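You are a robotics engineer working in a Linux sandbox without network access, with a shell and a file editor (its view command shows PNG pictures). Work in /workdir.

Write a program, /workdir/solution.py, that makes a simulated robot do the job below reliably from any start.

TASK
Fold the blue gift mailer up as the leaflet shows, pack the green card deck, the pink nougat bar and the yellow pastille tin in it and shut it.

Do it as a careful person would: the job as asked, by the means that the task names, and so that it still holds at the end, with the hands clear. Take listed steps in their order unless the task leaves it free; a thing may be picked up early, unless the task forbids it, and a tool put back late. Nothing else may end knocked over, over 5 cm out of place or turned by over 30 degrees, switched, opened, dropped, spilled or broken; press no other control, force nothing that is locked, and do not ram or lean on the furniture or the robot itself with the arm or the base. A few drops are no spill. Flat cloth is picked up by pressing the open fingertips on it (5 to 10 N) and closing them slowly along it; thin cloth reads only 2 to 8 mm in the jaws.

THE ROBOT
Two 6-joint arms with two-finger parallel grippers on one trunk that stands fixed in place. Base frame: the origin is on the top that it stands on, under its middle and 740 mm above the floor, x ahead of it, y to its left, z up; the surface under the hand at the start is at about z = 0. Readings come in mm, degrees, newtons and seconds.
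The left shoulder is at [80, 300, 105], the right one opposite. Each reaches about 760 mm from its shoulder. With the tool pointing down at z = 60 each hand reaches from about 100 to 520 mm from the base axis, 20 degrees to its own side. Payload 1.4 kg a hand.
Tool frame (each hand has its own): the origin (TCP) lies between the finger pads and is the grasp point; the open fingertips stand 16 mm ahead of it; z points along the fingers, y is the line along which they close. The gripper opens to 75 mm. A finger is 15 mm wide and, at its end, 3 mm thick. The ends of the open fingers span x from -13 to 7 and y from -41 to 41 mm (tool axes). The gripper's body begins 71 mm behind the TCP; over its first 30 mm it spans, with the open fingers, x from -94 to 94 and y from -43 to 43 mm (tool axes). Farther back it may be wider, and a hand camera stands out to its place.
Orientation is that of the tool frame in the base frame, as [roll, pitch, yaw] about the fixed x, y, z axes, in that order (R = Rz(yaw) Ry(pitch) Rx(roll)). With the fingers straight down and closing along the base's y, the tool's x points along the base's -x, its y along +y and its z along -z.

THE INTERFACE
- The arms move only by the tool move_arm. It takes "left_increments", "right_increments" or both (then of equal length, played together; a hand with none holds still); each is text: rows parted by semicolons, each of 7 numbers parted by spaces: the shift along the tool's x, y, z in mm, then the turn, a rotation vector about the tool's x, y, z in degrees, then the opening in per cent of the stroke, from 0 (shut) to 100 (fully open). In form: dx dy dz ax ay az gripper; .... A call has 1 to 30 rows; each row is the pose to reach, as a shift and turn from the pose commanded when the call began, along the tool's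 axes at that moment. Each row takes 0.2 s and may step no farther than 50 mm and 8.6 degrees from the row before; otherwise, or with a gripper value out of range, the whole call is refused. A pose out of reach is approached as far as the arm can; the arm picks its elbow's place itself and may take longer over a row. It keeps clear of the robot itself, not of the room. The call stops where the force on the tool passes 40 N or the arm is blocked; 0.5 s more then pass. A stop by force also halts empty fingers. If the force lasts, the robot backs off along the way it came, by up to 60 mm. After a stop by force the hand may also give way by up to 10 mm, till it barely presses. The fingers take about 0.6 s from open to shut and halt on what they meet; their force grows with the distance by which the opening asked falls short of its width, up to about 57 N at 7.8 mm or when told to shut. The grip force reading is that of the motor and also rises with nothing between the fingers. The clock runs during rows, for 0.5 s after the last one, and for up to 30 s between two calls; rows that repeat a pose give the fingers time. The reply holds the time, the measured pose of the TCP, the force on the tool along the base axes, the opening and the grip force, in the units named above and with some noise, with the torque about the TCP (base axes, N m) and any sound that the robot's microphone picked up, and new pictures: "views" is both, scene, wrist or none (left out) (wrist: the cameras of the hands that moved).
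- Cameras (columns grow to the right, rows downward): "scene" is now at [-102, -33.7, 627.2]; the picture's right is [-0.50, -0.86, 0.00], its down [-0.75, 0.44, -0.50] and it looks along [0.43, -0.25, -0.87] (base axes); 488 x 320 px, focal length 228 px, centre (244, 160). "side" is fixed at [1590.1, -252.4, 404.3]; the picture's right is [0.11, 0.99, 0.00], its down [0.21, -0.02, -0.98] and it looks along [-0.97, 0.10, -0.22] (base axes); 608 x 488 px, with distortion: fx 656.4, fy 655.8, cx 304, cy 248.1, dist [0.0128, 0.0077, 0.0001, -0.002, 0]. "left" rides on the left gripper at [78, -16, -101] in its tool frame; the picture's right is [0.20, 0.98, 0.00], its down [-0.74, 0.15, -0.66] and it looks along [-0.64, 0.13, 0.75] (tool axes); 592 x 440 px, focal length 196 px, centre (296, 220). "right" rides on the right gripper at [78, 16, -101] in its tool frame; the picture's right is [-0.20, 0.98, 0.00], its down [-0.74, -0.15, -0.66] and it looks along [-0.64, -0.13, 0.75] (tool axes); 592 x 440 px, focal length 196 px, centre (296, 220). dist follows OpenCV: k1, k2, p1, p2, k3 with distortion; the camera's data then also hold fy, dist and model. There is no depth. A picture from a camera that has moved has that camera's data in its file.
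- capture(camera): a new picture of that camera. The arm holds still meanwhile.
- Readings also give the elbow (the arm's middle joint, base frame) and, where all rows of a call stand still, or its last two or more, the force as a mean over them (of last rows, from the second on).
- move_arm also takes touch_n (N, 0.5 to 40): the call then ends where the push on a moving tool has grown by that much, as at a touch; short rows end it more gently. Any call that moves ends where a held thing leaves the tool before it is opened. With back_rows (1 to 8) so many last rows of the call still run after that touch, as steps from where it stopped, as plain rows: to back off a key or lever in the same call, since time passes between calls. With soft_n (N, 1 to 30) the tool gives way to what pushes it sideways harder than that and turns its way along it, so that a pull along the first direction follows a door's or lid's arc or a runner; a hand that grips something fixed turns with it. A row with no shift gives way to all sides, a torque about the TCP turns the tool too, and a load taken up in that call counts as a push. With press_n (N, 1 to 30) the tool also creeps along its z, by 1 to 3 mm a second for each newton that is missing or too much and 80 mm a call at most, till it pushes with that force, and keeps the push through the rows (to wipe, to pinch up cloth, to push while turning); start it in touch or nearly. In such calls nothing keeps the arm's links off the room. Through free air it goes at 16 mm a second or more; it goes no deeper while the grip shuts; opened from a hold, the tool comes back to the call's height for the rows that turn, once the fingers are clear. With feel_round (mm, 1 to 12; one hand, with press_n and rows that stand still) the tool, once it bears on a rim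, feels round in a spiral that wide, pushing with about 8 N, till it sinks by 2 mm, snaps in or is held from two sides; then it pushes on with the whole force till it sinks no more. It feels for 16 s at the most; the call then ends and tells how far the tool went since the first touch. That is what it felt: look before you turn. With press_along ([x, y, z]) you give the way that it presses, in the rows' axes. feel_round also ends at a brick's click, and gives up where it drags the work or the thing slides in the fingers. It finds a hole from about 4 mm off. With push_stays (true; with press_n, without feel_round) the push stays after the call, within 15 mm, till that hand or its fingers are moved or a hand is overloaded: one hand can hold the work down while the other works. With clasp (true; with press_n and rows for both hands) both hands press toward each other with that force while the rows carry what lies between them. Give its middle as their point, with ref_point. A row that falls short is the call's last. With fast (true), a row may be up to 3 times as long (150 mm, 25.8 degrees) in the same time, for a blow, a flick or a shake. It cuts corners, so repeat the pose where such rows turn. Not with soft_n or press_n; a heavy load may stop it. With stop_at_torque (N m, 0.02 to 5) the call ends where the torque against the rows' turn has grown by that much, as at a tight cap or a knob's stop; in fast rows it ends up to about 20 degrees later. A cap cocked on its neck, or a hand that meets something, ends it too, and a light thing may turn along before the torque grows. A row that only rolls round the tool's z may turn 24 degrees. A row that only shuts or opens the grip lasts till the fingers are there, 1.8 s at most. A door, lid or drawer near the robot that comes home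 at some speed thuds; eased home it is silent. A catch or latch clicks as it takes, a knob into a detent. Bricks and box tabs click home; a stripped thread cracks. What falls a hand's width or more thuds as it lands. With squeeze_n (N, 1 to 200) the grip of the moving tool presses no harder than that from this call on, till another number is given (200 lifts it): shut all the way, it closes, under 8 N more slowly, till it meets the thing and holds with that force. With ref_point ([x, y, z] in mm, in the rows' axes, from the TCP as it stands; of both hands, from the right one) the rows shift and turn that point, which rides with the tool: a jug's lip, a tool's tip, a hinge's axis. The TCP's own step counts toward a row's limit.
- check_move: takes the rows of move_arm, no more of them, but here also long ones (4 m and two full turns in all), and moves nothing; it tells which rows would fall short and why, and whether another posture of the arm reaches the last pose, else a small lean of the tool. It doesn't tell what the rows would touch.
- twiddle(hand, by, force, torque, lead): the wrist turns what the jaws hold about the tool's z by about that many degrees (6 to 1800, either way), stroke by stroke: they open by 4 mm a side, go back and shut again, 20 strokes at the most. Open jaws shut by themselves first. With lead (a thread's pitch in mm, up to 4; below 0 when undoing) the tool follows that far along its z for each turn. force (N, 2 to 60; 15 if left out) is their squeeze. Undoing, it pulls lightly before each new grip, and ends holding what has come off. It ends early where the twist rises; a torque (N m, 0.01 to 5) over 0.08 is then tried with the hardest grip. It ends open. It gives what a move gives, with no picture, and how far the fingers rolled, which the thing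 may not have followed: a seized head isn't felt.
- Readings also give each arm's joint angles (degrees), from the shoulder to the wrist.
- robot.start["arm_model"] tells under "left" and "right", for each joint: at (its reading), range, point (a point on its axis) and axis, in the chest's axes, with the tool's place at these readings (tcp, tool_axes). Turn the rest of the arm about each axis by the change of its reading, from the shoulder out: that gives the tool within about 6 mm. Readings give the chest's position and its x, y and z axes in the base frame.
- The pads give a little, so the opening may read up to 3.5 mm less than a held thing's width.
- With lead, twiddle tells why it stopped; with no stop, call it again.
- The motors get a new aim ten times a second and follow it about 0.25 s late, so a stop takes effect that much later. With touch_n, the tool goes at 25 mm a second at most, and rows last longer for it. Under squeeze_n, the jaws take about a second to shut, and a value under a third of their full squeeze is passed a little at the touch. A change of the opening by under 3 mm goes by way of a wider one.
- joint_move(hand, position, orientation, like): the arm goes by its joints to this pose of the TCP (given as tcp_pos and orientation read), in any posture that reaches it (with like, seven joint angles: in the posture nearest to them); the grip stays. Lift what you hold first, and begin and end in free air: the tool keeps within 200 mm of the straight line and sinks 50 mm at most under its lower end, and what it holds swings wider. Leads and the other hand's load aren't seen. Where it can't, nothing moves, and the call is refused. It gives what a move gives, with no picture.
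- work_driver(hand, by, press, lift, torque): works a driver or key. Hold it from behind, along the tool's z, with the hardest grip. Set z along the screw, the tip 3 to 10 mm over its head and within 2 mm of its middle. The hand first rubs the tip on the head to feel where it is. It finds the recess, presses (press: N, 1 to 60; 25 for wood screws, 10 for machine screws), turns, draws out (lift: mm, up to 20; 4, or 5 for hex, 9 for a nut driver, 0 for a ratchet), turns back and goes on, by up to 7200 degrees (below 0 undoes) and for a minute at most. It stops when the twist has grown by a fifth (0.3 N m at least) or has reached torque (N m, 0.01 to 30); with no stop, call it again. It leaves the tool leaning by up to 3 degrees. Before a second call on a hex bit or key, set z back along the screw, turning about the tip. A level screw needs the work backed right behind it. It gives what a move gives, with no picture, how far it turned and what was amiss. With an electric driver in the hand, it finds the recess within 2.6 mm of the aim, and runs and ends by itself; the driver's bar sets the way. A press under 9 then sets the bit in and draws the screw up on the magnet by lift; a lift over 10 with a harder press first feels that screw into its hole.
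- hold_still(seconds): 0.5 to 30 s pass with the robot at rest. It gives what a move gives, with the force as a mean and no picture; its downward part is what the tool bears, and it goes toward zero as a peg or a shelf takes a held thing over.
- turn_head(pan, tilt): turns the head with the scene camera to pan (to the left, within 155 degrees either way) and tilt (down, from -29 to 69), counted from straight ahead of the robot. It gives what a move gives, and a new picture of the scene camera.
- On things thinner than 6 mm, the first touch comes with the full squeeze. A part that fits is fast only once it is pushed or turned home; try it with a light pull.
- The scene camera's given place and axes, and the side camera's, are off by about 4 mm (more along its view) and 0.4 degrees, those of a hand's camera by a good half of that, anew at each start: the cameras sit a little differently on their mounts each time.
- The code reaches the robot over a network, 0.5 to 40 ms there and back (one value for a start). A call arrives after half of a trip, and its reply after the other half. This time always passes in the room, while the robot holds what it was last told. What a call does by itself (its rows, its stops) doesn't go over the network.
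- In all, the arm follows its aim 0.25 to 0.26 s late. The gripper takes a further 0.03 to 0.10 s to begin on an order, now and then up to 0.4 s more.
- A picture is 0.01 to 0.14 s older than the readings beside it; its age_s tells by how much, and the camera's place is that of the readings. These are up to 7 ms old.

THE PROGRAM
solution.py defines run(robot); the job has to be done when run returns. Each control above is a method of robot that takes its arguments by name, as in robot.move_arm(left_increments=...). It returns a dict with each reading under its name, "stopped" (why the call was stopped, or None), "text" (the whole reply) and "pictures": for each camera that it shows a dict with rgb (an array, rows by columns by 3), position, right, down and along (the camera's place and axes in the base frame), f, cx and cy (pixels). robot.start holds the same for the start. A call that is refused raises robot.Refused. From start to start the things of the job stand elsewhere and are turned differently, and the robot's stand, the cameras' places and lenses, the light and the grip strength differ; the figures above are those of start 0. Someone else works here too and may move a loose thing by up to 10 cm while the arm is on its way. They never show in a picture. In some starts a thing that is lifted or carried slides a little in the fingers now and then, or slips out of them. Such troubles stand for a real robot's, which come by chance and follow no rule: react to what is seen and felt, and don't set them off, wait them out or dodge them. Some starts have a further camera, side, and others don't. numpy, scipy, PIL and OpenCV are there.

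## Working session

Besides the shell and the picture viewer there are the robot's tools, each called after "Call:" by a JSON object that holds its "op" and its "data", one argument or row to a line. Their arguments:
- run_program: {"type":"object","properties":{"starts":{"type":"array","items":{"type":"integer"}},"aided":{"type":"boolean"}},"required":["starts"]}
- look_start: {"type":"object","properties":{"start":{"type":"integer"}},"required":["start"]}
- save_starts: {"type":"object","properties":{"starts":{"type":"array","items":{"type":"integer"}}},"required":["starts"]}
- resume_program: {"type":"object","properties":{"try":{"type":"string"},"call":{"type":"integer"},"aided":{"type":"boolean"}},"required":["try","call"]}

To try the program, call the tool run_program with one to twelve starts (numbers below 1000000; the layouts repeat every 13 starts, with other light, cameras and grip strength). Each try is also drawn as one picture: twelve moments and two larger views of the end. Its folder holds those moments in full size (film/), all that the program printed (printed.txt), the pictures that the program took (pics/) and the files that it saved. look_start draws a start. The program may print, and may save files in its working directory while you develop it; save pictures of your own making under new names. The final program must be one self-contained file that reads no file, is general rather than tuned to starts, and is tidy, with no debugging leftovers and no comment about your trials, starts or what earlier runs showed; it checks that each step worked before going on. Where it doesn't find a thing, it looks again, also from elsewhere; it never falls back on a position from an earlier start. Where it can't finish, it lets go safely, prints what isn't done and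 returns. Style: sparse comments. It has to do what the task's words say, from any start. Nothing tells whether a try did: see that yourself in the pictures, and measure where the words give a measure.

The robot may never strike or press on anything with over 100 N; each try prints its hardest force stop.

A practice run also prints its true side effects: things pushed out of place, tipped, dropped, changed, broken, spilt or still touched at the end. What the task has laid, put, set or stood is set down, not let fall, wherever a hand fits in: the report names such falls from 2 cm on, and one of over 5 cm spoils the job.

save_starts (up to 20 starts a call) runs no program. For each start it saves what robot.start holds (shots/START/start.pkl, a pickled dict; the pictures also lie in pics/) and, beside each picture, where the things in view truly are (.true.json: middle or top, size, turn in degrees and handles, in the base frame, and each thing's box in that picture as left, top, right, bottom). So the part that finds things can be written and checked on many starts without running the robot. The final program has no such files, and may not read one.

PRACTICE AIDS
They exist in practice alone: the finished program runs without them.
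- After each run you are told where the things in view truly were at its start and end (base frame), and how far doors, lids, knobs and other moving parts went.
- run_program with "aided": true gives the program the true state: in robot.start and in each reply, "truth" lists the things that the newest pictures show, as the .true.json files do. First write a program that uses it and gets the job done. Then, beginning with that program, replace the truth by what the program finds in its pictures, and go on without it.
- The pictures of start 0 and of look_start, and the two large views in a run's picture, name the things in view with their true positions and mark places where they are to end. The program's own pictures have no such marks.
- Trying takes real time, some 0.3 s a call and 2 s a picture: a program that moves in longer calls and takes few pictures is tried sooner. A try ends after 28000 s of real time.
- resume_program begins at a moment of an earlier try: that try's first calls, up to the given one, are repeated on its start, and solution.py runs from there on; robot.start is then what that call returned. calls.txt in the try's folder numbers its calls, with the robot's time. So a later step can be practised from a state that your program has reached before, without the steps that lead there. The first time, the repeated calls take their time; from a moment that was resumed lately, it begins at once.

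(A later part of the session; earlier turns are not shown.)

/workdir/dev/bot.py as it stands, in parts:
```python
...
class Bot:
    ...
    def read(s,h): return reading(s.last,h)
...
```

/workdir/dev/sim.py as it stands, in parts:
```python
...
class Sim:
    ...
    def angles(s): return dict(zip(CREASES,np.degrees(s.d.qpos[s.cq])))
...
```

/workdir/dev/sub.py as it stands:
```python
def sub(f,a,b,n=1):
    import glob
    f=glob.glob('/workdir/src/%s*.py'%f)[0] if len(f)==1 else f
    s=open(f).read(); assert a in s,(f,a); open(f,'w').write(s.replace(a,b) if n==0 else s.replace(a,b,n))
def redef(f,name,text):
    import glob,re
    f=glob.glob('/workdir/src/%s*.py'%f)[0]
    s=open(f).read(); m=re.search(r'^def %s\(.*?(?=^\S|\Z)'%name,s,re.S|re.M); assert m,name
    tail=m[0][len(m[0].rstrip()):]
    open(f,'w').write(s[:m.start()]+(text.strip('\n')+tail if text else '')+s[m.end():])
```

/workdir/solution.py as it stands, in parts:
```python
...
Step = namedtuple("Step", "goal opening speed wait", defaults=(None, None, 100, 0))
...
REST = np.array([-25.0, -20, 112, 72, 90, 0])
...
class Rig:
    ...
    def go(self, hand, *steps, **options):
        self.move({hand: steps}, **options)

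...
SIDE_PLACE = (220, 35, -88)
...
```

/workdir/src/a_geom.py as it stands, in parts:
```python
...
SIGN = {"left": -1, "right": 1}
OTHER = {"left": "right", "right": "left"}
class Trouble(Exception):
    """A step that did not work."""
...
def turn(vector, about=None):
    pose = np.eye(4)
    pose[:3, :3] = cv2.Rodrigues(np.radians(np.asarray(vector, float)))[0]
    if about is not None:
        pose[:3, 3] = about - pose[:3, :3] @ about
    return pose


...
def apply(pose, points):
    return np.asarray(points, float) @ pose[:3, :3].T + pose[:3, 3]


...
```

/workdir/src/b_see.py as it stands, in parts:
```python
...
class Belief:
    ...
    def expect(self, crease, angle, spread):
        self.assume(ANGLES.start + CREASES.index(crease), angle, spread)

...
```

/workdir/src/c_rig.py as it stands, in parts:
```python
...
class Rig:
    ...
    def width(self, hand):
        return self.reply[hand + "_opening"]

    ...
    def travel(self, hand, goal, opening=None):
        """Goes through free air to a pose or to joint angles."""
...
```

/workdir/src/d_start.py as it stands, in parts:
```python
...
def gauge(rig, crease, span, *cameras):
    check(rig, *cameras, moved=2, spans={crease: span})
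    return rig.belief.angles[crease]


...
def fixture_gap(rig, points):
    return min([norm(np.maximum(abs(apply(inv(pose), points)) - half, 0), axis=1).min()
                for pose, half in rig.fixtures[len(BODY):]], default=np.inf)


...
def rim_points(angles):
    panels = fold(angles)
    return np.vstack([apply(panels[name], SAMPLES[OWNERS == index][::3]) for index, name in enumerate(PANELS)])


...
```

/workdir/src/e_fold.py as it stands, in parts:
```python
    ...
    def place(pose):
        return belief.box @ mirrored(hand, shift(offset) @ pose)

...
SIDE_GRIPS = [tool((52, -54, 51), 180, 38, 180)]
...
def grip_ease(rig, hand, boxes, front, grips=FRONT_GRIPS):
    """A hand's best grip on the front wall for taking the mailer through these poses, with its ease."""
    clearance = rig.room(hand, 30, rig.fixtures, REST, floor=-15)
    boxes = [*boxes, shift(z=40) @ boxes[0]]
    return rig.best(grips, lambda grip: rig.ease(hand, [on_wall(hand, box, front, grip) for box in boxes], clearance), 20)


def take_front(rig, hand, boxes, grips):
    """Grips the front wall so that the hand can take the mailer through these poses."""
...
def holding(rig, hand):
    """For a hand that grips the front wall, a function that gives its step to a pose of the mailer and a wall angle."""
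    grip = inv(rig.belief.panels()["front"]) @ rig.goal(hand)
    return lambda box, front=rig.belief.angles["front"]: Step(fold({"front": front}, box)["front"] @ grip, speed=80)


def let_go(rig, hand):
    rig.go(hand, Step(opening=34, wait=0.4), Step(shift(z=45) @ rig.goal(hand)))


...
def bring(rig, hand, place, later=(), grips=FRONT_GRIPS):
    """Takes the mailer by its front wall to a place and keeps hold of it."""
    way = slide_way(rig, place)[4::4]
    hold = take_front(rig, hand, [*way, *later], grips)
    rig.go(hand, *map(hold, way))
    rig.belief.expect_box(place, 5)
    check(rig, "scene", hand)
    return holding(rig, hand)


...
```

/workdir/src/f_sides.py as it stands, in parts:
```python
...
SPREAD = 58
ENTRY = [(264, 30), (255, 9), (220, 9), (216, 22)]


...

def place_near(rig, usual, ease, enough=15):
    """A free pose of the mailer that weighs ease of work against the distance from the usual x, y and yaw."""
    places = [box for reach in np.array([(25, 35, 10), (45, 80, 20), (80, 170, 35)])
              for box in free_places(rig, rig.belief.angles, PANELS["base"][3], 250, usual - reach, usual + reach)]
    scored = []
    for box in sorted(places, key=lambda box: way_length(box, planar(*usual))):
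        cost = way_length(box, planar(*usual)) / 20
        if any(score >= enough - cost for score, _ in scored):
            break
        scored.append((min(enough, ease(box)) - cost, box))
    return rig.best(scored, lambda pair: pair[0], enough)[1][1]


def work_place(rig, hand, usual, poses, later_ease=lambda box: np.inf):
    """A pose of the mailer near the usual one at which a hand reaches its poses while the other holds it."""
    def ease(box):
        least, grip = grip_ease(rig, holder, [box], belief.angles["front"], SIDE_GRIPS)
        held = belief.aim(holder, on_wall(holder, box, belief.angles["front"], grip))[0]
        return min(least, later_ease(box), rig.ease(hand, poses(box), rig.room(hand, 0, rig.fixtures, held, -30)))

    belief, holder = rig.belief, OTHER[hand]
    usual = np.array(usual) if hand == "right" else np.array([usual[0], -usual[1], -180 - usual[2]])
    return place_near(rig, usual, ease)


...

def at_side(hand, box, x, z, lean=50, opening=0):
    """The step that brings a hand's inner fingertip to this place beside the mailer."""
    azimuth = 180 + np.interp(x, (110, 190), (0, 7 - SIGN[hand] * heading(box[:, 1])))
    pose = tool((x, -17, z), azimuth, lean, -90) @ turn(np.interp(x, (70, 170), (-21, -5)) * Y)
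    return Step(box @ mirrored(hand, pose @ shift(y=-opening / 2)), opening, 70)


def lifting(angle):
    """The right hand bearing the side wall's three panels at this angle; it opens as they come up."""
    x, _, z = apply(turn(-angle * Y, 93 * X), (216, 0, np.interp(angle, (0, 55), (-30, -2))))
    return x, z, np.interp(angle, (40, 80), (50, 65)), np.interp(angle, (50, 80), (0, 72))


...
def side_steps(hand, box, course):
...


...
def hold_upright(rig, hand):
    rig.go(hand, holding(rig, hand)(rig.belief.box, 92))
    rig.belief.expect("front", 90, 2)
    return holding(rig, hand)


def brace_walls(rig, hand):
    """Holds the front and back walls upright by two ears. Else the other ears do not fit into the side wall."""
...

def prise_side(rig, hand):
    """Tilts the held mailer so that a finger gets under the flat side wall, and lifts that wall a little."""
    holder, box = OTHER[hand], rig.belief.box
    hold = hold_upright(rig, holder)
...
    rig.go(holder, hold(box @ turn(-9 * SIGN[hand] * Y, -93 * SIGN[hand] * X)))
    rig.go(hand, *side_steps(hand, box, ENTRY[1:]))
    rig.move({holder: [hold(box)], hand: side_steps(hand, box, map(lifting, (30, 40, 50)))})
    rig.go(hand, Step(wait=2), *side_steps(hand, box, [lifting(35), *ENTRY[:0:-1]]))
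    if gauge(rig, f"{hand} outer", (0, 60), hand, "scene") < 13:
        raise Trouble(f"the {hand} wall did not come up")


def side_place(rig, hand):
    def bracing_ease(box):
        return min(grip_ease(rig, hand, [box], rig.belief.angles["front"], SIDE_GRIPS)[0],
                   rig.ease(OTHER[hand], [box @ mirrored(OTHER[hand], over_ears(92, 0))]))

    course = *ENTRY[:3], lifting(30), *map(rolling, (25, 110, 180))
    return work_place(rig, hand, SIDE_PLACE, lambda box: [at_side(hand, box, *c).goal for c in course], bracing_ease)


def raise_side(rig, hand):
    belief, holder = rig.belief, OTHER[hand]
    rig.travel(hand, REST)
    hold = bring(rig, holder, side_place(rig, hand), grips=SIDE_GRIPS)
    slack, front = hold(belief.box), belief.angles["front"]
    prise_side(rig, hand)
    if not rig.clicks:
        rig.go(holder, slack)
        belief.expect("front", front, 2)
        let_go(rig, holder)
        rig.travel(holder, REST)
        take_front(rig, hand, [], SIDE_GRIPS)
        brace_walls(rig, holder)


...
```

```bash
cd /workdir; cat > tmp/e.py <<'E'
exec(open('/workdir/dev/sub.py').read())
sub('f','ENTRY = [(264, 30), (255, 9), (220, 9), (216, 22)]\n','TIPPING = 56\n')
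sub('f','x, z, lean=50, opening=0','x, z, lean, opening')
sub('f','(0, 7 - SIGN','(0, 9 - SIGN')
redef('f','lifting','''def lifting(angle, out=0):
    """The right hand bearing the side wall's three panels at this angle; it opens as they come up."""
    x, _, z = apply(turn(-angle * Y, 93 * X), (216 + out, 0, -2))
    return x, z, np.interp(angle, (20, 80), (56, 65)), np.interp(angle, (50, 80), (0, 72))
''')
redef('f','prise_side','''def tipped(side, angle):
    return turn(SIGN[side] * angle * Y, SIGN[side] * 93 * X)


def tip_over(rig, side):
    """Tips the mailer onto a flat side wall, which then stands high enough for a finger to get under it."""
    belief, holder = rig.belief, OTHER[side]
    shape = rim_points(belief.angles)
    sweep = np.vstack([apply(tipped(side, angle), shape[shape[:, 2] > 20]) for angle in (30, 45, TIPPING)])

    def ease(box):
        return min(fixture_gap(rig, apply(box, sweep)),
                   grip_ease(rig, holder, [box, box @ tipped(side, TIPPING)], belief.angles["front"], SIDE_GRIPS)[0])

    hold = bring(rig, holder, place_near(rig, sided(side, SIDE_PLACE), ease), grips=SIDE_GRIPS)
    steps = [hold(belief.box @ tipped(side, angle)) for angle in np.linspace(0, TIPPING, 7)]
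    rig.go(holder, *steps, Step(wait=3), *steps[::-1])
    if gauge(rig, f"{side} outer", (0, 60), holder, "scene") < 18:
        raise Trouble(f"the {side} wall did not come up")
''')
sub('f','''    usual = np.array(usual) if hand == "right" else np.array([usual[0], -usual[1], -180 - usual[2]])
    return place_near(rig, usual, ease)''','''    return place_near(rig, sided(hand, usual), ease)''')
sub('f','def place_near(','''def sided(side, place):
    return np.array(place if side == "right" else (place[0], -place[1], -180 - place[2]))


def place_near(''')
sub('f','course = *ENTRY[:3], lifting(30),','course = lifting(18, 45), lifting(18), lifting(50),')
sub('f','for c in course], bracing_ease)','for c in course],\n                      lambda box: np.inf if rig.clicks else bracing_ease(box))')
redef('f','raise_side','''def raise_side(rig, hand):
    holder = OTHER[hand]
    rig.travel(hand, REST)
    tip_over(rig, hand)
    bring(rig, holder, side_place(rig, hand), grips=SIDE_GRIPS)
    if rig.clicks:
        hold_upright(rig, holder)
    else:
        let_go(rig, holder)
        rig.travel(holder, REST)
        take_front(rig, hand, [], SIDE_GRIPS)
        brace_walls(rig, holder)
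''')
sub('f','''    rig.belief.expect("front", 90, 2)
    return holding(rig, hand)
''','''    rig.belief.expect("front", 90, 2)
''')
sub('f','''    rig.travel(hand, at_side(hand, box, *ENTRY[0]).goal, 0)
    rig.go(hand, *side_steps(hand, box, [*ENTRY[1:], *map(lifting, range(30, 91, 10))]))''',
'''    under = belief.angles[f"{hand} outer"] - 9
    rig.travel(hand, at_side(hand, box, *lifting(under, 45)).goal, 0)
    rig.go(hand, *side_steps(hand, box, map(lifting, np.linspace(under, 90, 8))))''')
sub('e','''    hold = take_front(rig, hand, [*way, *later], grips)
''','''    hold = holding(rig, hand) if 1.5 < rig.width(hand) < 5 else take_front(rig, hand, [*way, *later], grips)
''')
E
python tmp/e.py; ./rs 3 6 9 moves=1; ./so 3 6 300 | grep "< place\|FAIL\|ALL\|cpu\|!!"; ./so 3 6 300 | grep -A22 "> tip_over right" | tail -n 12;  ./so 3 6 2; ./mk 6 9 048_start3 moves=1
```

```text
failed
 < place_near [311. 78. 0. -115.]
 < place_near [234. 41. 0. -89.]
== done 6 call 208 t352 cpu22
 !! 221 sound a click
== done 7 call 227 t376 cpu5
 < place_near [196. -62. 0. -91.]
FAILED ['run:66', '<lambda>:13', 'raise_side:180', 'tip_over:162', 'go:168', 'move:143', 'rows:107', '<lambda>:131', 'reach:124'] Trouble('the right hand cannot reach its place')
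 m 182 t322 l d[-1 -1 2] F[0 -1 6] o2.7 | 313 77 2 -116 1 ro26
 fit 184 ls 0.99 box [310.3 77.4 -115.4] t1 l[2. 0.4 0.9] F 74/74 B 70/70 lfe 99/96 lbe 86/84 rfe 93/91 rbe 83/85 ro 27/26
 hits {'Lfin-front': 15}
 > place_near [236 28 -82] call 184 t322
 < place_near [234. 41. 0. -89.]
 > bring left [234. 41. 0. -89.] call 184 t322
 m 185 t324 l d[2 -1 2] F[-1 2 7] o2.6 | 240 42 2 -88 0
 fit 187 sl 0.98 box [237.2 41.4 -88.3] t0 l[1.2 -0.5 0.5] F 74/73 B 70/70 lfe 99/96 lbe 86/84 rfe 93/91 rbe 84/85 ro 27/26
 hits {'Lfin-front': 15}
 m 188 t326 l d[1 -1 0] F[0 0 -2] o34.0 | 240 42 2 -89 0
 m 189 t331 l d[1 0 0] F[1 0 0] o34.0 | 240 42 2 -89 0 B69
 m 190 t335 r d[0 -1 0] F[0 -2 -1] o34.0 | 240 42 2 -89 0
end t387.0 {} box [198.3 -59.8 -91.5] t1 r[-4.6 -0.4 0.3] F 88/87 B 90/85 lfe 98/92 lbe 86/82 rfe 92/90 rbe 84/90 ro 93/90 rt 90/90 ri 90/90
items ([423.4, 389.7, 8.1], -0.3, 0) ([229.0, -412.0, 8.0], 85.0, 0) ([36.9, -469.6, 8.1], 0.0, 0)
resume at call 184
```

```bash
cd /workdir && wc -l src/*.py && cat src/f_sides.py && cat src/h_run.py
```

```text
  222 src/a_geom.py
  426 src/b_see.py
  301 src/c_rig.py
  314 src/d_start.py
  313 src/e_fold.py
  207 src/f_sides.py
   24 src/h_run.py
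 1807 total


# ---------------------------------------------------------------- ears and side walls

EAR_PLACE = (228, 45, -96)
SIDE_PLACE = (236, 28, -82)
# A right hand's azimuth, lean and spin at the start, in the middle and at the end of folding each ear.
EAR_ATTITUDES = {"back": ((180, 66, 250), (139, 53, 255), (119, 49, 256)),
                 "front": ((150, 34, 240), (145, 28, 226), (140, 22, 211))}
EAR_BENDS = {"back": 171, "front": 165}
SPREAD = 58
TIPPING = 56


def own(hand, angles):
    """The angles of the mailer as the right hand would meet them in this hand's place."""
    return {name.replace(hand, "@").replace(OTHER[hand], "left").replace("@", "right"): angle
            for name, angle in angles.items()}


def sided(side, place):
    return np.array(place if side == "right" else (place[0], -place[1], -180 - place[2]))


def place_near(rig, usual, ease, enough=15):
    """A free pose of the mailer that weighs ease of work against the distance from the usual x, y and yaw."""
    places = [box for reach in np.array([(25, 35, 10), (45, 80, 20), (80, 170, 35)])
              for box in free_places(rig, rig.belief.angles, PANELS["base"][3], 250, usual - reach, usual + reach)]
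    scored = []
    for box in sorted(places, key=lambda box: way_length(box, planar(*usual))):
        cost = way_length(box, planar(*usual)) / 20
        if any(score >= enough - cost for score, _ in scored):
            break
        scored.append((min(enough, ease(box)) - cost, box))
    return rig.best(scored, lambda pair: pair[0], enough)[1][1]


def work_place(rig, hand, usual, poses, later_ease=lambda box: np.inf):
    """A pose of the mailer near the usual one at which a hand reaches its poses while the other holds it."""
    def ease(box):
        least, grip = grip_ease(rig, holder, [box], belief.angles["front"], SIDE_GRIPS)
        held = belief.aim(holder, on_wall(holder, box, belief.angles["front"], grip))[0]
        return min(least, later_ease(box), rig.ease(hand, poses(box), rig.room(hand, 0, rig.fixtures, held, -30)))

    belief, holder = rig.belief, OTHER[hand]
    return place_near(rig, sided(hand, usual), ease)


def on_ear(hand, wall, angles, angle):
    """The hand's pose in the mailer's frame that holds an ear at this angle."""
    attitude = tool((0, 0, 0), *[np.interp(angle, (0, 80, 168), values) for values in zip(*EAR_ATTITUDES[wall])])
    ear, spot = f"right {wall} ear", (126, 86 if wall == "back" else -88)
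    return mirrored(hand, against([ear], {**own(hand, angles), ear: angle}, spot, attitude))


def fold_ear(rig, hand, wall):
    belief, ear = rig.belief, f"{hand} {wall} ear"

    def pose(angle):
        return belief.box @ on_ear(hand, wall, belief.angles, angle)

    start = belief.angles[ear] - 18
    rig.travel(hand, pose(start) @ shift(z=-25), 0)
    check(rig, hand, moved=1)
    with contextlib.suppress(Trouble):
        rig.go(hand, *[Step(pose(angle), speed=80) for angle in np.linspace(start, EAR_BENDS[wall], 9)], Step(wait=3))
    rig.go(hand, *[Step(pose(angle)) for angle in (140, 115, 90, 62)], Step(pose(62) @ shift(z=-25)))
    for crease in (wall, f"{hand} wing"):
        belief.expect(crease, belief.angles[crease], 5)
    if gauge(rig, ear, (0, 110), hand, "scene") < 62:
        raise Trouble(f"the {ear} does not stay in")


def fold_ears(rig, hand):
    holder, angles = OTHER[hand], rig.belief.angles
    poses = [on_ear(hand, wall, angles, angle) @ shift(z=-back) for wall, most in EAR_BENDS.items()
             for angle, back in ((-18, 25), (-18, 0), (15, 0), (62, 25), (most, 0))]
    rig.travel(hand, REST)
    bring(rig, holder, work_place(rig, hand, EAR_PLACE, lambda box: box @ poses), grips=SIDE_GRIPS)
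    for wall in EAR_ATTITUDES:
        fold_ear(rig, hand, wall)
    let_go(rig, holder)


def at_side(hand, box, x, z, lean, opening):
    """The step that brings a hand's inner fingertip to this place beside the mailer."""
    azimuth = 180 + np.interp(x, (110, 190), (0, 9 - SIGN[hand] * heading(box[:, 1])))
    pose = tool((x, -17, z), azimuth, lean, -90) @ turn(np.interp(x, (70, 170), (-21, -5)) * Y)
    return Step(box @ mirrored(hand, pose @ shift(y=-opening / 2)), opening, 70)


def lifting(angle, out=0):
    """The right hand bearing the side wall's three panels at this angle; it opens as they come up."""
    x, _, z = apply(turn(-angle * Y, 93 * X), (216 + out, 0, -2))
    return x, z, np.interp(angle, (20, 80), (56, 65)), np.interp(angle, (50, 80), (0, 72))


def rolling(angle):
    """The right hand turning the inner wall over the top by this angle while it backs the outer wall."""
    radius = np.interp(angle, (25, 110), (52, 57))
    x, z = 88 - radius * sin(angle) + 3 * cos(angle), 77 + radius * cos(angle) + 3 * sin(angle)
    across = 94 - x, max(z - 58, np.interp(angle, (110, 150), (10, 0)))
    return x, z, heading(across), norm(across)


def side_steps(hand, box, course):
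    return [at_side(hand, box, *place) for place in course]


def over_ears(back, tilt, ear=91):
    """The open right hand with a finger across the top of each ear; a tilt lifts the front finger off."""
    spot = apply(fold({"back": back, "right back ear": ear})["right back ear"], (111, 124.5, PIVOT))
    return turn(-tilt * X, spot) @ tool(spot, 180, 58, 180) @ turn(16 * X) @ shift(-5, SPREAD / 2 + 1.5, 11)


def hold_upright(rig, hand):
    rig.go(hand, holding(rig, hand)(rig.belief.box, 92))
    rig.belief.expect("front", 90, 2)


def brace_walls(rig, hand):
    """Holds the front and back walls upright by two ears. Else the other ears do not fit into the side wall."""
    belief, other = rig.belief, OTHER[hand]

    def pose(*state):
        return belief.box @ mirrored(hand, over_ears(*state))

    def pressed(force, *state):
        return Step(rig.pushing(hand, pose(*state), -force * Z - belief.box[:3, 1]), speed=50)

    hold_upright(rig, other)
    rig.travel(hand, shift(z=25) @ pose(max(85, belief.angles["back"] + 15), 7), SPREAD)
    check(rig, hand, other, moved=1)
    states = np.linspace((belief.angles["back"], 7, belief.angles[f"{hand} back ear"]), (93, 7, 98), 5)
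    rig.go(hand, Step(shift(z=8) @ pose(*states[0])), Step(pose(*states[0])), *[pressed(7, *state) for state in states])
    for tilt in range(7, -4, -1):
        rig.go(hand, pressed(13, 93, tilt, 98))
        if rig.reply[hand + "_wrist_torque"] @ belief.box[:3, 0] < 0.05:
            break
    let_go(rig, other)
    check(rig, hand, other, "scene", moved=2, spans={"front": (66, 94), "back": (50, 94)})
    if min(belief.angles["front"], belief.angles["back"]) < 81:
        raise Trouble("the front and back walls do not stand upright")


def tipped(side, angle):
    return turn(SIGN[side] * angle * Y, SIGN[side] * 93 * X)


def tip_over(rig, side):
    """Tips the mailer onto a flat side wall, which then stands high enough for a finger to get under it."""
    belief, holder = rig.belief, OTHER[side]
    shape = rim_points(belief.angles)
    sweep = np.vstack([apply(tipped(side, angle), shape[shape[:, 2] > 20]) for angle in (30, 45, TIPPING)])

    def ease(box):
        return min(fixture_gap(rig, apply(box, sweep)),
                   grip_ease(rig, holder, [box, box @ tipped(side, TIPPING)], belief.angles["front"], SIDE_GRIPS)[0])

    hold = bring(rig, holder, place_near(rig, sided(side, SIDE_PLACE), ease), grips=SIDE_GRIPS)
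    steps = [hold(belief.box @ tipped(side, angle)) for angle in np.linspace(0, TIPPING, 7)]
    rig.go(holder, *steps, Step(wait=3), *steps[::-1])
    if gauge(rig, f"{side} outer", (0, 60), holder, "scene") < 18:
        raise Trouble(f"the {side} wall did not come up")


def side_place(rig, hand):
    def bracing_ease(box):
        return min(grip_ease(rig, hand, [box], rig.belief.angles["front"], SIDE_GRIPS)[0],
                   rig.ease(OTHER[hand], [box @ mirrored(OTHER[hand], over_ears(92, 0))]))

    course = lifting(18, 45), lifting(18), lifting(50), *map(rolling, (25, 110, 180))
    return work_place(rig, hand, SIDE_PLACE, lambda box: [at_side(hand, box, *c).goal for c in course],
                      lambda box: np.inf if rig.clicks else bracing_ease(box))


def raise_side(rig, hand):
    holder = OTHER[hand]
    rig.travel(hand, REST)
    tip_over(rig, hand)
    bring(rig, holder, side_place(rig, hand), grips=SIDE_GRIPS)
    if rig.clicks:
        hold_upright(rig, holder)
    else:
        let_go(rig, holder)
        rig.travel(holder, REST)
        take_front(rig, hand, [], SIDE_GRIPS)
        brace_walls(rig, holder)


def roll_side(rig, hand):
    belief, box = rig.belief, rig.belief.box
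    under = belief.angles[f"{hand} outer"] - 9
    rig.travel(hand, at_side(hand, box, *lifting(under, 45)).goal, 0)
    rig.go(hand, *side_steps(hand, box, map(lifting, np.linspace(under, 90, 8))))
    for step in side_steps(hand, box, map(rolling, range(30, 181, 15))):
        rig.go(hand, step, squeeze_n=20)
    rig.go(hand, Step(opening=0, wait=1))
    rig.go(hand, Step(opening=50, wait=0.6), Step(rig.goal(hand) @ shift(z=-75)))
    for crease in ("outer", "top", "inner"):
        belief.expect(f"{hand} {crease}", 90, 2)
    check(rig, "scene", *HANDS, moved=3)
    if rig.width(OTHER[hand]) < 20:
        let_go(rig, OTHER[hand])
    else:
        lifted = shift(z=12) @ rig.pose(OTHER[hand])
        rig.go(OTHER[hand], Step(lifted, speed=40), Step(lifted @ shift(-20, 0, -60)))


# ---------------------------------------------------------------- the job

STAGES = [("find the mailer", survey),
          ("fold the front wall up", raise_front),
          ("lift the lid", lift_lid),
          ("fold the back wall up", bend_back),
          ("fold the left ears in", lambda rig: fold_ears(rig, "left")),
          ("fold the right ears in", lambda rig: fold_ears(rig, "right")),
          ("raise the right wall", lambda rig: raise_side(rig, "right")),
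          ("roll the right wall", lambda rig: roll_side(rig, "right")),
          ("raise the left wall", lambda rig: raise_side(rig, "left")),
          ("roll the left wall", lambda rig: roll_side(rig, "left"))]


def run(robot):
    rig = Rig(robot)
    for index, (_, stage) in enumerate(STAGES):
        try:
            stage(rig)
        except (Trouble, robot.Refused) as trouble:
            print(f"Stopped because {trouble}. Not done: " + "; ".join(name for name, _ in STAGES[index:]))
            return
```

```bash
cd /workdir && cat src/c_rig.py
```

```text
# ---------------------------------------------------------------- moving

# A goal is a pose, reached on a straight line, or six joint angles, or None to stay.
Step = namedtuple("Step", "goal opening speed wait", defaults=(None, None, 100, 0))
ROW = 0.2
STIFFNESS = 1000 * np.array([300, 400, 440, 17, 14, 12])
REST = np.array([-25.0, -20, 112, 72, 90, 0])


def tool(tip, azimuth, lean=0.0, spin=0.0):
    """A hand whose fingers lean from straight down towards the azimuth. With no spin its camera is on top."""
    return shift(*tip) @ turn(azimuth * Z) @ turn(-lean * Y) @ turn(180 * X) @ turn(spin * Z)


def mirrored(hand, pose):
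    """The left hand's counterpart of a right hand's pose in the mailer's frame."""
    return pose if hand == "right" else np.diag([-1, 1, 1, 1]) @ pose @ np.diag([1, -1, 1, 1])


FINGER_BALLS = np.array([[0, 1, -4, 4], [-4, 2, -16, 8], [-3, 3, -31, 8], [-20, 3, -31, 8], [-5, 6, -49, 11],
                         [-22, 6, -49, 11], [-39, 6, -51, 11], [-7, 10, -69, 14], [-32, 10, -69, 14],
                         [-57, 10, -70, 14], [-81, 10, -79, 14]], float)
PALM_BALLS = np.array([[x, y, -95, 20] for x in (-79, -56, -32, -9) for y in (-26, 0, 26)]
                      + [[-45, 0, z, 35] for z in (-130, -158, -186)] + [[20, 0, -132, 15], [45, 0, -132, 15]], float)


def arm_balls(hand, q, tip, opening):
    """Spheres that fill a hand and its arm; those of the fingers come first."""
    finger = FINGER_BALLS + [0, opening / 2, 0, 0]
    balls = np.vstack([finger, finger * [1, -1, 1, 1], PALM_BALLS, [83, 16 * SIGN[hand], -127, 28]])
    chain = links(hand, q)
    arm = [apply(chain[3], [(0, 0, -WRIST), (20, 0, -35), (48, 0, 0)]),
           apply(chain[1], [(-60, 0, z) for z in range(0, 250, 50)]),
           apply(chain[0], [(0, 0, z) for z in range(0, 270, 53)])]
    return np.vstack([np.c_[apply(tip, balls[:, :3]), balls[:, 3]], np.c_[np.vstack(arm), np.full(14, 38)]])


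def slab(pose, corners):
    low, high = corners.min(0), corners.max(0)
    return pose @ shift(*(low + high) / 2), (high - low) / 2


def strips(name):
    """Slabs that together cover a panel; a wing's slanted edge takes several."""
    edge = SAMPLES[OWNERS == list(PANELS).index(name)]
    bounds = np.linspace(edge[:, 0].min(), edge[:, 0].max(), 6 if "wing" in name else 2)
    return [slab(np.eye(4), edge[(edge[:, 0] > a - 2) & (edge[:, 0] < b + 2)]) for a, b in zip(bounds, bounds[1:])]


STRIPS = [(name, *strip) for name in PANELS for strip in strips(name)]
FEET = np.array([[0, 0, 0], *[shoulder(hand) * [1, 1, 0] for hand in HANDS]])
BODY = [slab(shift(30) @ turn(-19.5 * Y), cuboid((-15, 15), (-15, 15), (0, 640))),
        slab(np.eye(4), cuboid((-42, 42), (-42, 42), (0, 50))),
        *[slab(shift(*foot), cuboid((-42, 42), (-42, 42), (0, 140))) for foot in FEET[1:]]]


class Rig:
    """The robot with what it believes about itself and the things round it."""

    def __init__(self, robot):
        self.robot, self.reply, self.belief = robot, dict(robot.start), Belief()
        self.asked = {hand: self.joints(hand) for hand in HANDS}
        self.openings = {hand: self.width(hand) for hand in HANDS}
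        self.adrift = set(HANDS)
        self.fixtures = list(BODY)
        self.items, self.loads, self.packed = {}, {}, []
        self.table, self.work_areas = None, []
        self.clicks = 0
        self.random = np.random.default_rng(0)

    def joints(self, hand):
        return np.delete(self.reply[hand + "_joint angles"], 2)

    def width(self, hand):
        return self.reply[hand + "_opening"]

    def force(self, hand):
        return np.array(self.reply[hand + "_contact_force"])

    def pose(self, hand):
        return self.belief.hand(hand, self.joints(hand))

    def goal(self, hand):
        return self.belief.hand(hand, self.asked[hand])

    def call(self, control, **arguments):
        """Uses one of the robot's controls and returns the views that come with the reply."""
        reply = getattr(self.robot, control)(**arguments)
        self.reply = {**{key: self.reply[key] for key in self.robot.start}, **reply}
        self.clicks += "click" in reply["text"]
        state = [{hand: read(hand) for hand in HANDS} for read in (self.joints, self.width)]
        return [self.belief.mount(View(name, picture, *state))
                for name, picture in (reply.get("pictures") or {}).items() if name in PART]

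    def look(self, *cameras):
        return [view for camera in cameras for view in self.call("capture", camera=camera)]

    def rows(self, plans):
        """Joint angles and openings, row by row; the hands take their n-th steps together."""
        rows = {hand: [(self.asked[hand], self.openings[hand])] for hand in plans}
        for steps in itertools.zip_longest(*plans.values(), fillvalue=Step()):
            courses, count = [], 1
            for hand, step in zip(plans, steps):
                course = self.course(hand, rows[hand][-1][0], step.goal)
                marks = [links(hand, course(share))[4] for share in np.linspace(0, 1, 7)]
                for a, b in zip(marks, marks[1:]):
                    way = max(norm((b - a)[:3, 3]), min(5.8, step.speed / 20) * norm(turn_of(inv(a) @ b)))
                    count = max(count, int(np.ceil(6 * way / (step.speed * ROW))))
                courses.append(course)
            for hand, step, course in zip(plans, steps, courses):
                opening = rows[hand][-1][1]
                change = 0 if step.opening is None else step.opening - opening
                levels = max(1, abs(change) // 3.2)
                rows[hand] += [(course(i / count), opening + change * np.ceil(levels * i / count) / levels)
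                               for i in range(1, count + 1)]
                rows[hand] += rows[hand][-1:] * round(max(s.wait for s in steps) / ROW)
        return rows

    def reach(self, hand, goal):
        q, margin = (goal, 1) if goal.ndim == 1 else self.belief.aim(hand, goal)
        if margin < 0:
            raise Trouble(f"the {hand} hand cannot reach its place")
        return q

    def course(self, hand, q, goal):
        if goal is None or goal.ndim == 1:
            return lambda share: q if goal is None else q + share * (goal - q)
        start = self.belief.hand(hand, q)
        return lambda share: self.reach(hand, blend(start, goal, share))

    def increments(self, hand, rows):
        back, lines = inv(links(hand, self.asked[hand])[4] @ TIP_TO_TCP), []
        for q, opening in rows:
            change = back @ links(hand, q)[4] @ TIP_TO_TCP
            row = *change[:3, 3], *turn_of(change), np.clip(100 * opening / STROKE, 0, 100)
            lines.append(" ".join(f"{value:.3f}" for value in row))
        return "; ".join(lines)

    def move(self, plans, **options):
        """Plays lists of steps by hand. A row that falls short in clear space is asked again with a slight lean."""
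        rows, spare = self.rows(plans), 5
        while (count := min(31, *map(len, rows.values())) - 1) > 0:
            texts = {hand + "_increments": self.increments(hand, rows[hand][1:count + 1]) for hand in plans}
            for hand in plans:
                self.asked[hand], self.openings[hand] = rows[hand][count]
            self.call("move_arm", **texts, **options)
            short = {key.split()[0]: int(re.search(r"\d+", text)[0])
                     for key, text in self.reply.items() if "out of reach" in key}
            for hand in plans:
                rows[hand] = rows[hand][min([count, *short.values()]):]
                self.asked[hand], self.openings[hand] = rows[hand][0]
                if self.reply["stopped"] or hand in short:
                    self.asked[hand] = self.joints(hand) - self.give(
                        hand, self.joints(hand), self.force(hand), self.reply[hand + "_wrist_torque"], TIP_TO_TCP)
                    self.adrift.add(hand)
            spare -= len(short)
            if self.reply["stopped"] or spare < 0 or any(
                    self.room(hand, self.width(hand), [], floor=-99)(rows[hand][0][0]) < 5 for hand in short):
                raise Trouble(f"a move ended early: {self.reply['stopped'] or 'out of reach'}")
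            for hand in plans if short else ():
                q, opening = rows[hand][0]
                leaning = q + self.random.normal(0, [0, 0, 0, 0.1, 0.1, 0.3])
                rows[hand][:1] = [(via, opening) for via in np.linspace(self.asked[hand], leaning, 3)]

    def go(self, hand, *steps, **options):
        self.move({hand: steps}, **options)

    def anchor(self, hand):
        """Makes the robot's commanded pose known again after a stop."""
        if hand in self.adrift:
            tcp = links(hand, self.asked[hand])[4] @ TIP_TO_TCP
            angles = Rotation.from_matrix(tcp[:3, :3]).as_euler("xyz", degrees=True)
            with contextlib.suppress(self.robot.Refused):
                self.call("joint_move", hand=hand, position=tcp[:3, 3].tolist(), orientation=angles.tolist())
                self.adrift.remove(hand)

    def obstacles(self, panels=None, skip=()):
        panels = self.belief.panels() if panels is None else panels
        return (self.fixtures + [(panels[name] @ pose, half) for name, pose, half in STRIPS if name not in skip]
                + [slab(pose, item_corners(name)) for name, pose in self.items.items() if name not in skip])

    def room(self, hand, opening, obstacles=None, other_q=None, floor=0.0, berth=1.0):
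        """A function that tells how clear of everything an arm is at given joint angles."""
        other = OTHER[hand]
        other_q = self.asked[other] if other_q is None else other_q
        theirs = arm_balls(other, other_q, self.belief.hand(other, other_q), self.openings[other])
        guard = guard_balls(other, other_q)
        slabs = [(shift(z=floor - 500), [2000, 2000, 500])] + (self.obstacles() if obstacles is None else obstacles)
        backs, halves = inv([pose for pose, _ in slabs]), np.array([half for _, half in slabs])

        def clearance(q):
            tip = self.belief.hand(hand, q)
            balls = arm_balls(hand, q, tip, opening)[:-6]
            if hand in self.loads:
                load = cuboid((-0.4, 0, 0.4), (-0.35, 0.35), (0,)) * ITEMS[self.loads[hand]]
                balls = np.vstack([balls, np.c_[apply(tip, load), np.full(len(load), 16)]])
            local = balls[:, :3] @ backs[:, :3, :3].transpose(0, 2, 1) + backs[:, None, :3, 3]
            things = norm(np.maximum(abs(local) - halves[:, None], 0), axis=2) - balls[:, 3]
            wrist = apply(links(hand, q)[3], [(-55, 0, 10)])
            return min(things.min(), balls_gap(balls, theirs) / berth, 2 * body_gap(hand, q) + 4,
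                       balls_gap(guard_balls(hand, q), guard) + 2, fixture_gap(self, wrist) - 48)
        return clearance

    def route(self, hand, end, clearance):
        """Joint angles to pass through on a clear way to the end."""
        start = self.asked[hand]
        needs = [(q, clearance(q) - 3) for q in (start, end)]

        def free(q):
            ways = [(need, abs(q - near).max()) for near, need in needs]
            return clearance(q) > min(14, *(max(need + way / 4, min(0, need + way)) for need, way in ways))

        def open_way(a, b):
            shares = np.linspace(0, 1, 3 + int((abs(b - a) * [2, 2, 2, 1.3, 1, 0.7]).max() / 4))[1:-1]
            return all(free(a + share * (b - a)) for share in self.random.permutation(shares))

        if open_way(start, end):
            return [end]
        trees = [[[start]], [[end]]]
        for attempt in range(1500):
            spread = min(1.5, 0.3 + attempt / 100) * np.array([20, 18, 18, 22, 22, 25])
            via = start + self.random.uniform() * (end - start) + self.random.normal([0, -0.7, 0, 0, 0, 0]) * spread
            via = np.clip(via, np.maximum(LOW + 4, [-70, -30, 40, -90, 0, -120]), HIGH - 4)
            if not free(via):
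                continue
            joined = [next((way + [via] for way in sorted(tree, key=lambda w: norm(w[-1] - via) + 30 * len(w))[:3]
                            if open_way(way[-1], via)), None) for tree in trees]
            if all(joined):
                return joined[0][1:] + joined[1][-2::-1]
            for tree, way in zip(trees, joined):
                tree += [way] if way else []
        raise Trouble(f"the {hand} hand finds no clear way")

    def travel(self, hand, goal, opening=None):
        """Goes through free air to a pose or to joint angles."""
        end, opening = self.reach(hand, goal), self.openings[hand] if opening is None else opening
        if abs(end - self.asked[hand]).max() < 0.01 and opening == self.openings[hand]:
            return
        way = self.route(hand, end, self.room(hand, self.width(hand) if hand in self.loads else opening, berth=3))
        self.go(hand, Step(opening=opening), *[Step(q, speed=220) for q in way])
        self.anchor(hand)

    def rest(self):
        for hand in sorted(HANDS, key=lambda hand: self.asked[hand][1]):
            self.travel(hand, REST)

    def ease(self, hand, poses, clearance=None):
        """The least of the joint margins and clearances at these poses."""
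        least = np.inf
        for pose in poses:
            q, margin = self.belief.aim(hand, pose)
            least = min(least, 2 * margin, clearance(q) if clearance and margin > 0 else 2 * body_gap(hand, q) + 4)
            if least < -10:
                break
        return least

    def best(self, options, score, enough=10):
        """The first option that scores enough, or else the one that scores most."""
        scored = []
        for option in options:
            scored.append((score(option), option))
            if scored[-1][0] >= enough:
                break
        if not scored:
            raise Trouble("there is no room to work")
        return max(scored, key=lambda pair: pair[0])

    @staticmethod
    def give(hand, q, force, torque=(0, 0, 0), point=np.eye(4)):
        """How far the soft joints give under a force and a torque at a point of the hand."""
        here, *nudged = [links(hand, q + d)[4] @ point for d in 0.01 * np.eye(7, 6, -1)]
        work = [np.degrees((pose - here)[:3, 3] @ force) + 1000 * turn_of(pose @ inv(here)) @ torque for pose in nudged]
        return np.degrees(work) / 0.01 / STIFFNESS

    def pushing(self, hand, pose, force):
        """The pose to ask of the soft arm so that it stays at a pose while it exerts a force."""
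        q = self.belief.aim(hand, pose)[0]
        return self.belief.hand(hand, q + self.give(hand, q, force))

    def touch(self, hand, pose, level):
        """Lowers the fingertips from just above a pose onto a surface at a known level. Returns the pose on it."""
        idle, tips = self.force(hand)[2], cuboid((-5, 5), np.array([-1, 1]) * (self.width(hand) / 2 + 1.5), (0,))
        pose = shift(z=level - apply(pose, tips)[:, 2].min()) @ pose
        for depth in range(0, 21, 3):
            self.go(hand, Step(self.pushing(hand, shift(z=-depth) @ pose, -8 * Z), speed=40))
            if self.force(hand)[2] - idle > 5 and (self.pose(hand) - self.goal(hand))[2, 3] > 2:
                break
        else:
            raise Trouble(f"the {hand} hand feels nothing under it")
        q, sunk = self.joints(hand), level - (1.8 if self.width(hand) > 5 else 0.5)
        self.belief.learn(hand, lambda e: apply(self.belief.hand(hand, q, e), tips)[:, 2].min() - sunk, 0.4)
        return pose

    def press(self, hand, pose, level, force):
        """Pushes straight down on a surface with about that force."""
        pose = self.touch(hand, pose, level)
        self.go(hand, Step(self.pushing(hand, pose, -force * Z), speed=40))
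        if force > 15:
            self.go(hand, Step(self.pushing(hand, pose, self.force(hand) * [0.8, 0.8, 0] - force * Z), speed=40))
```

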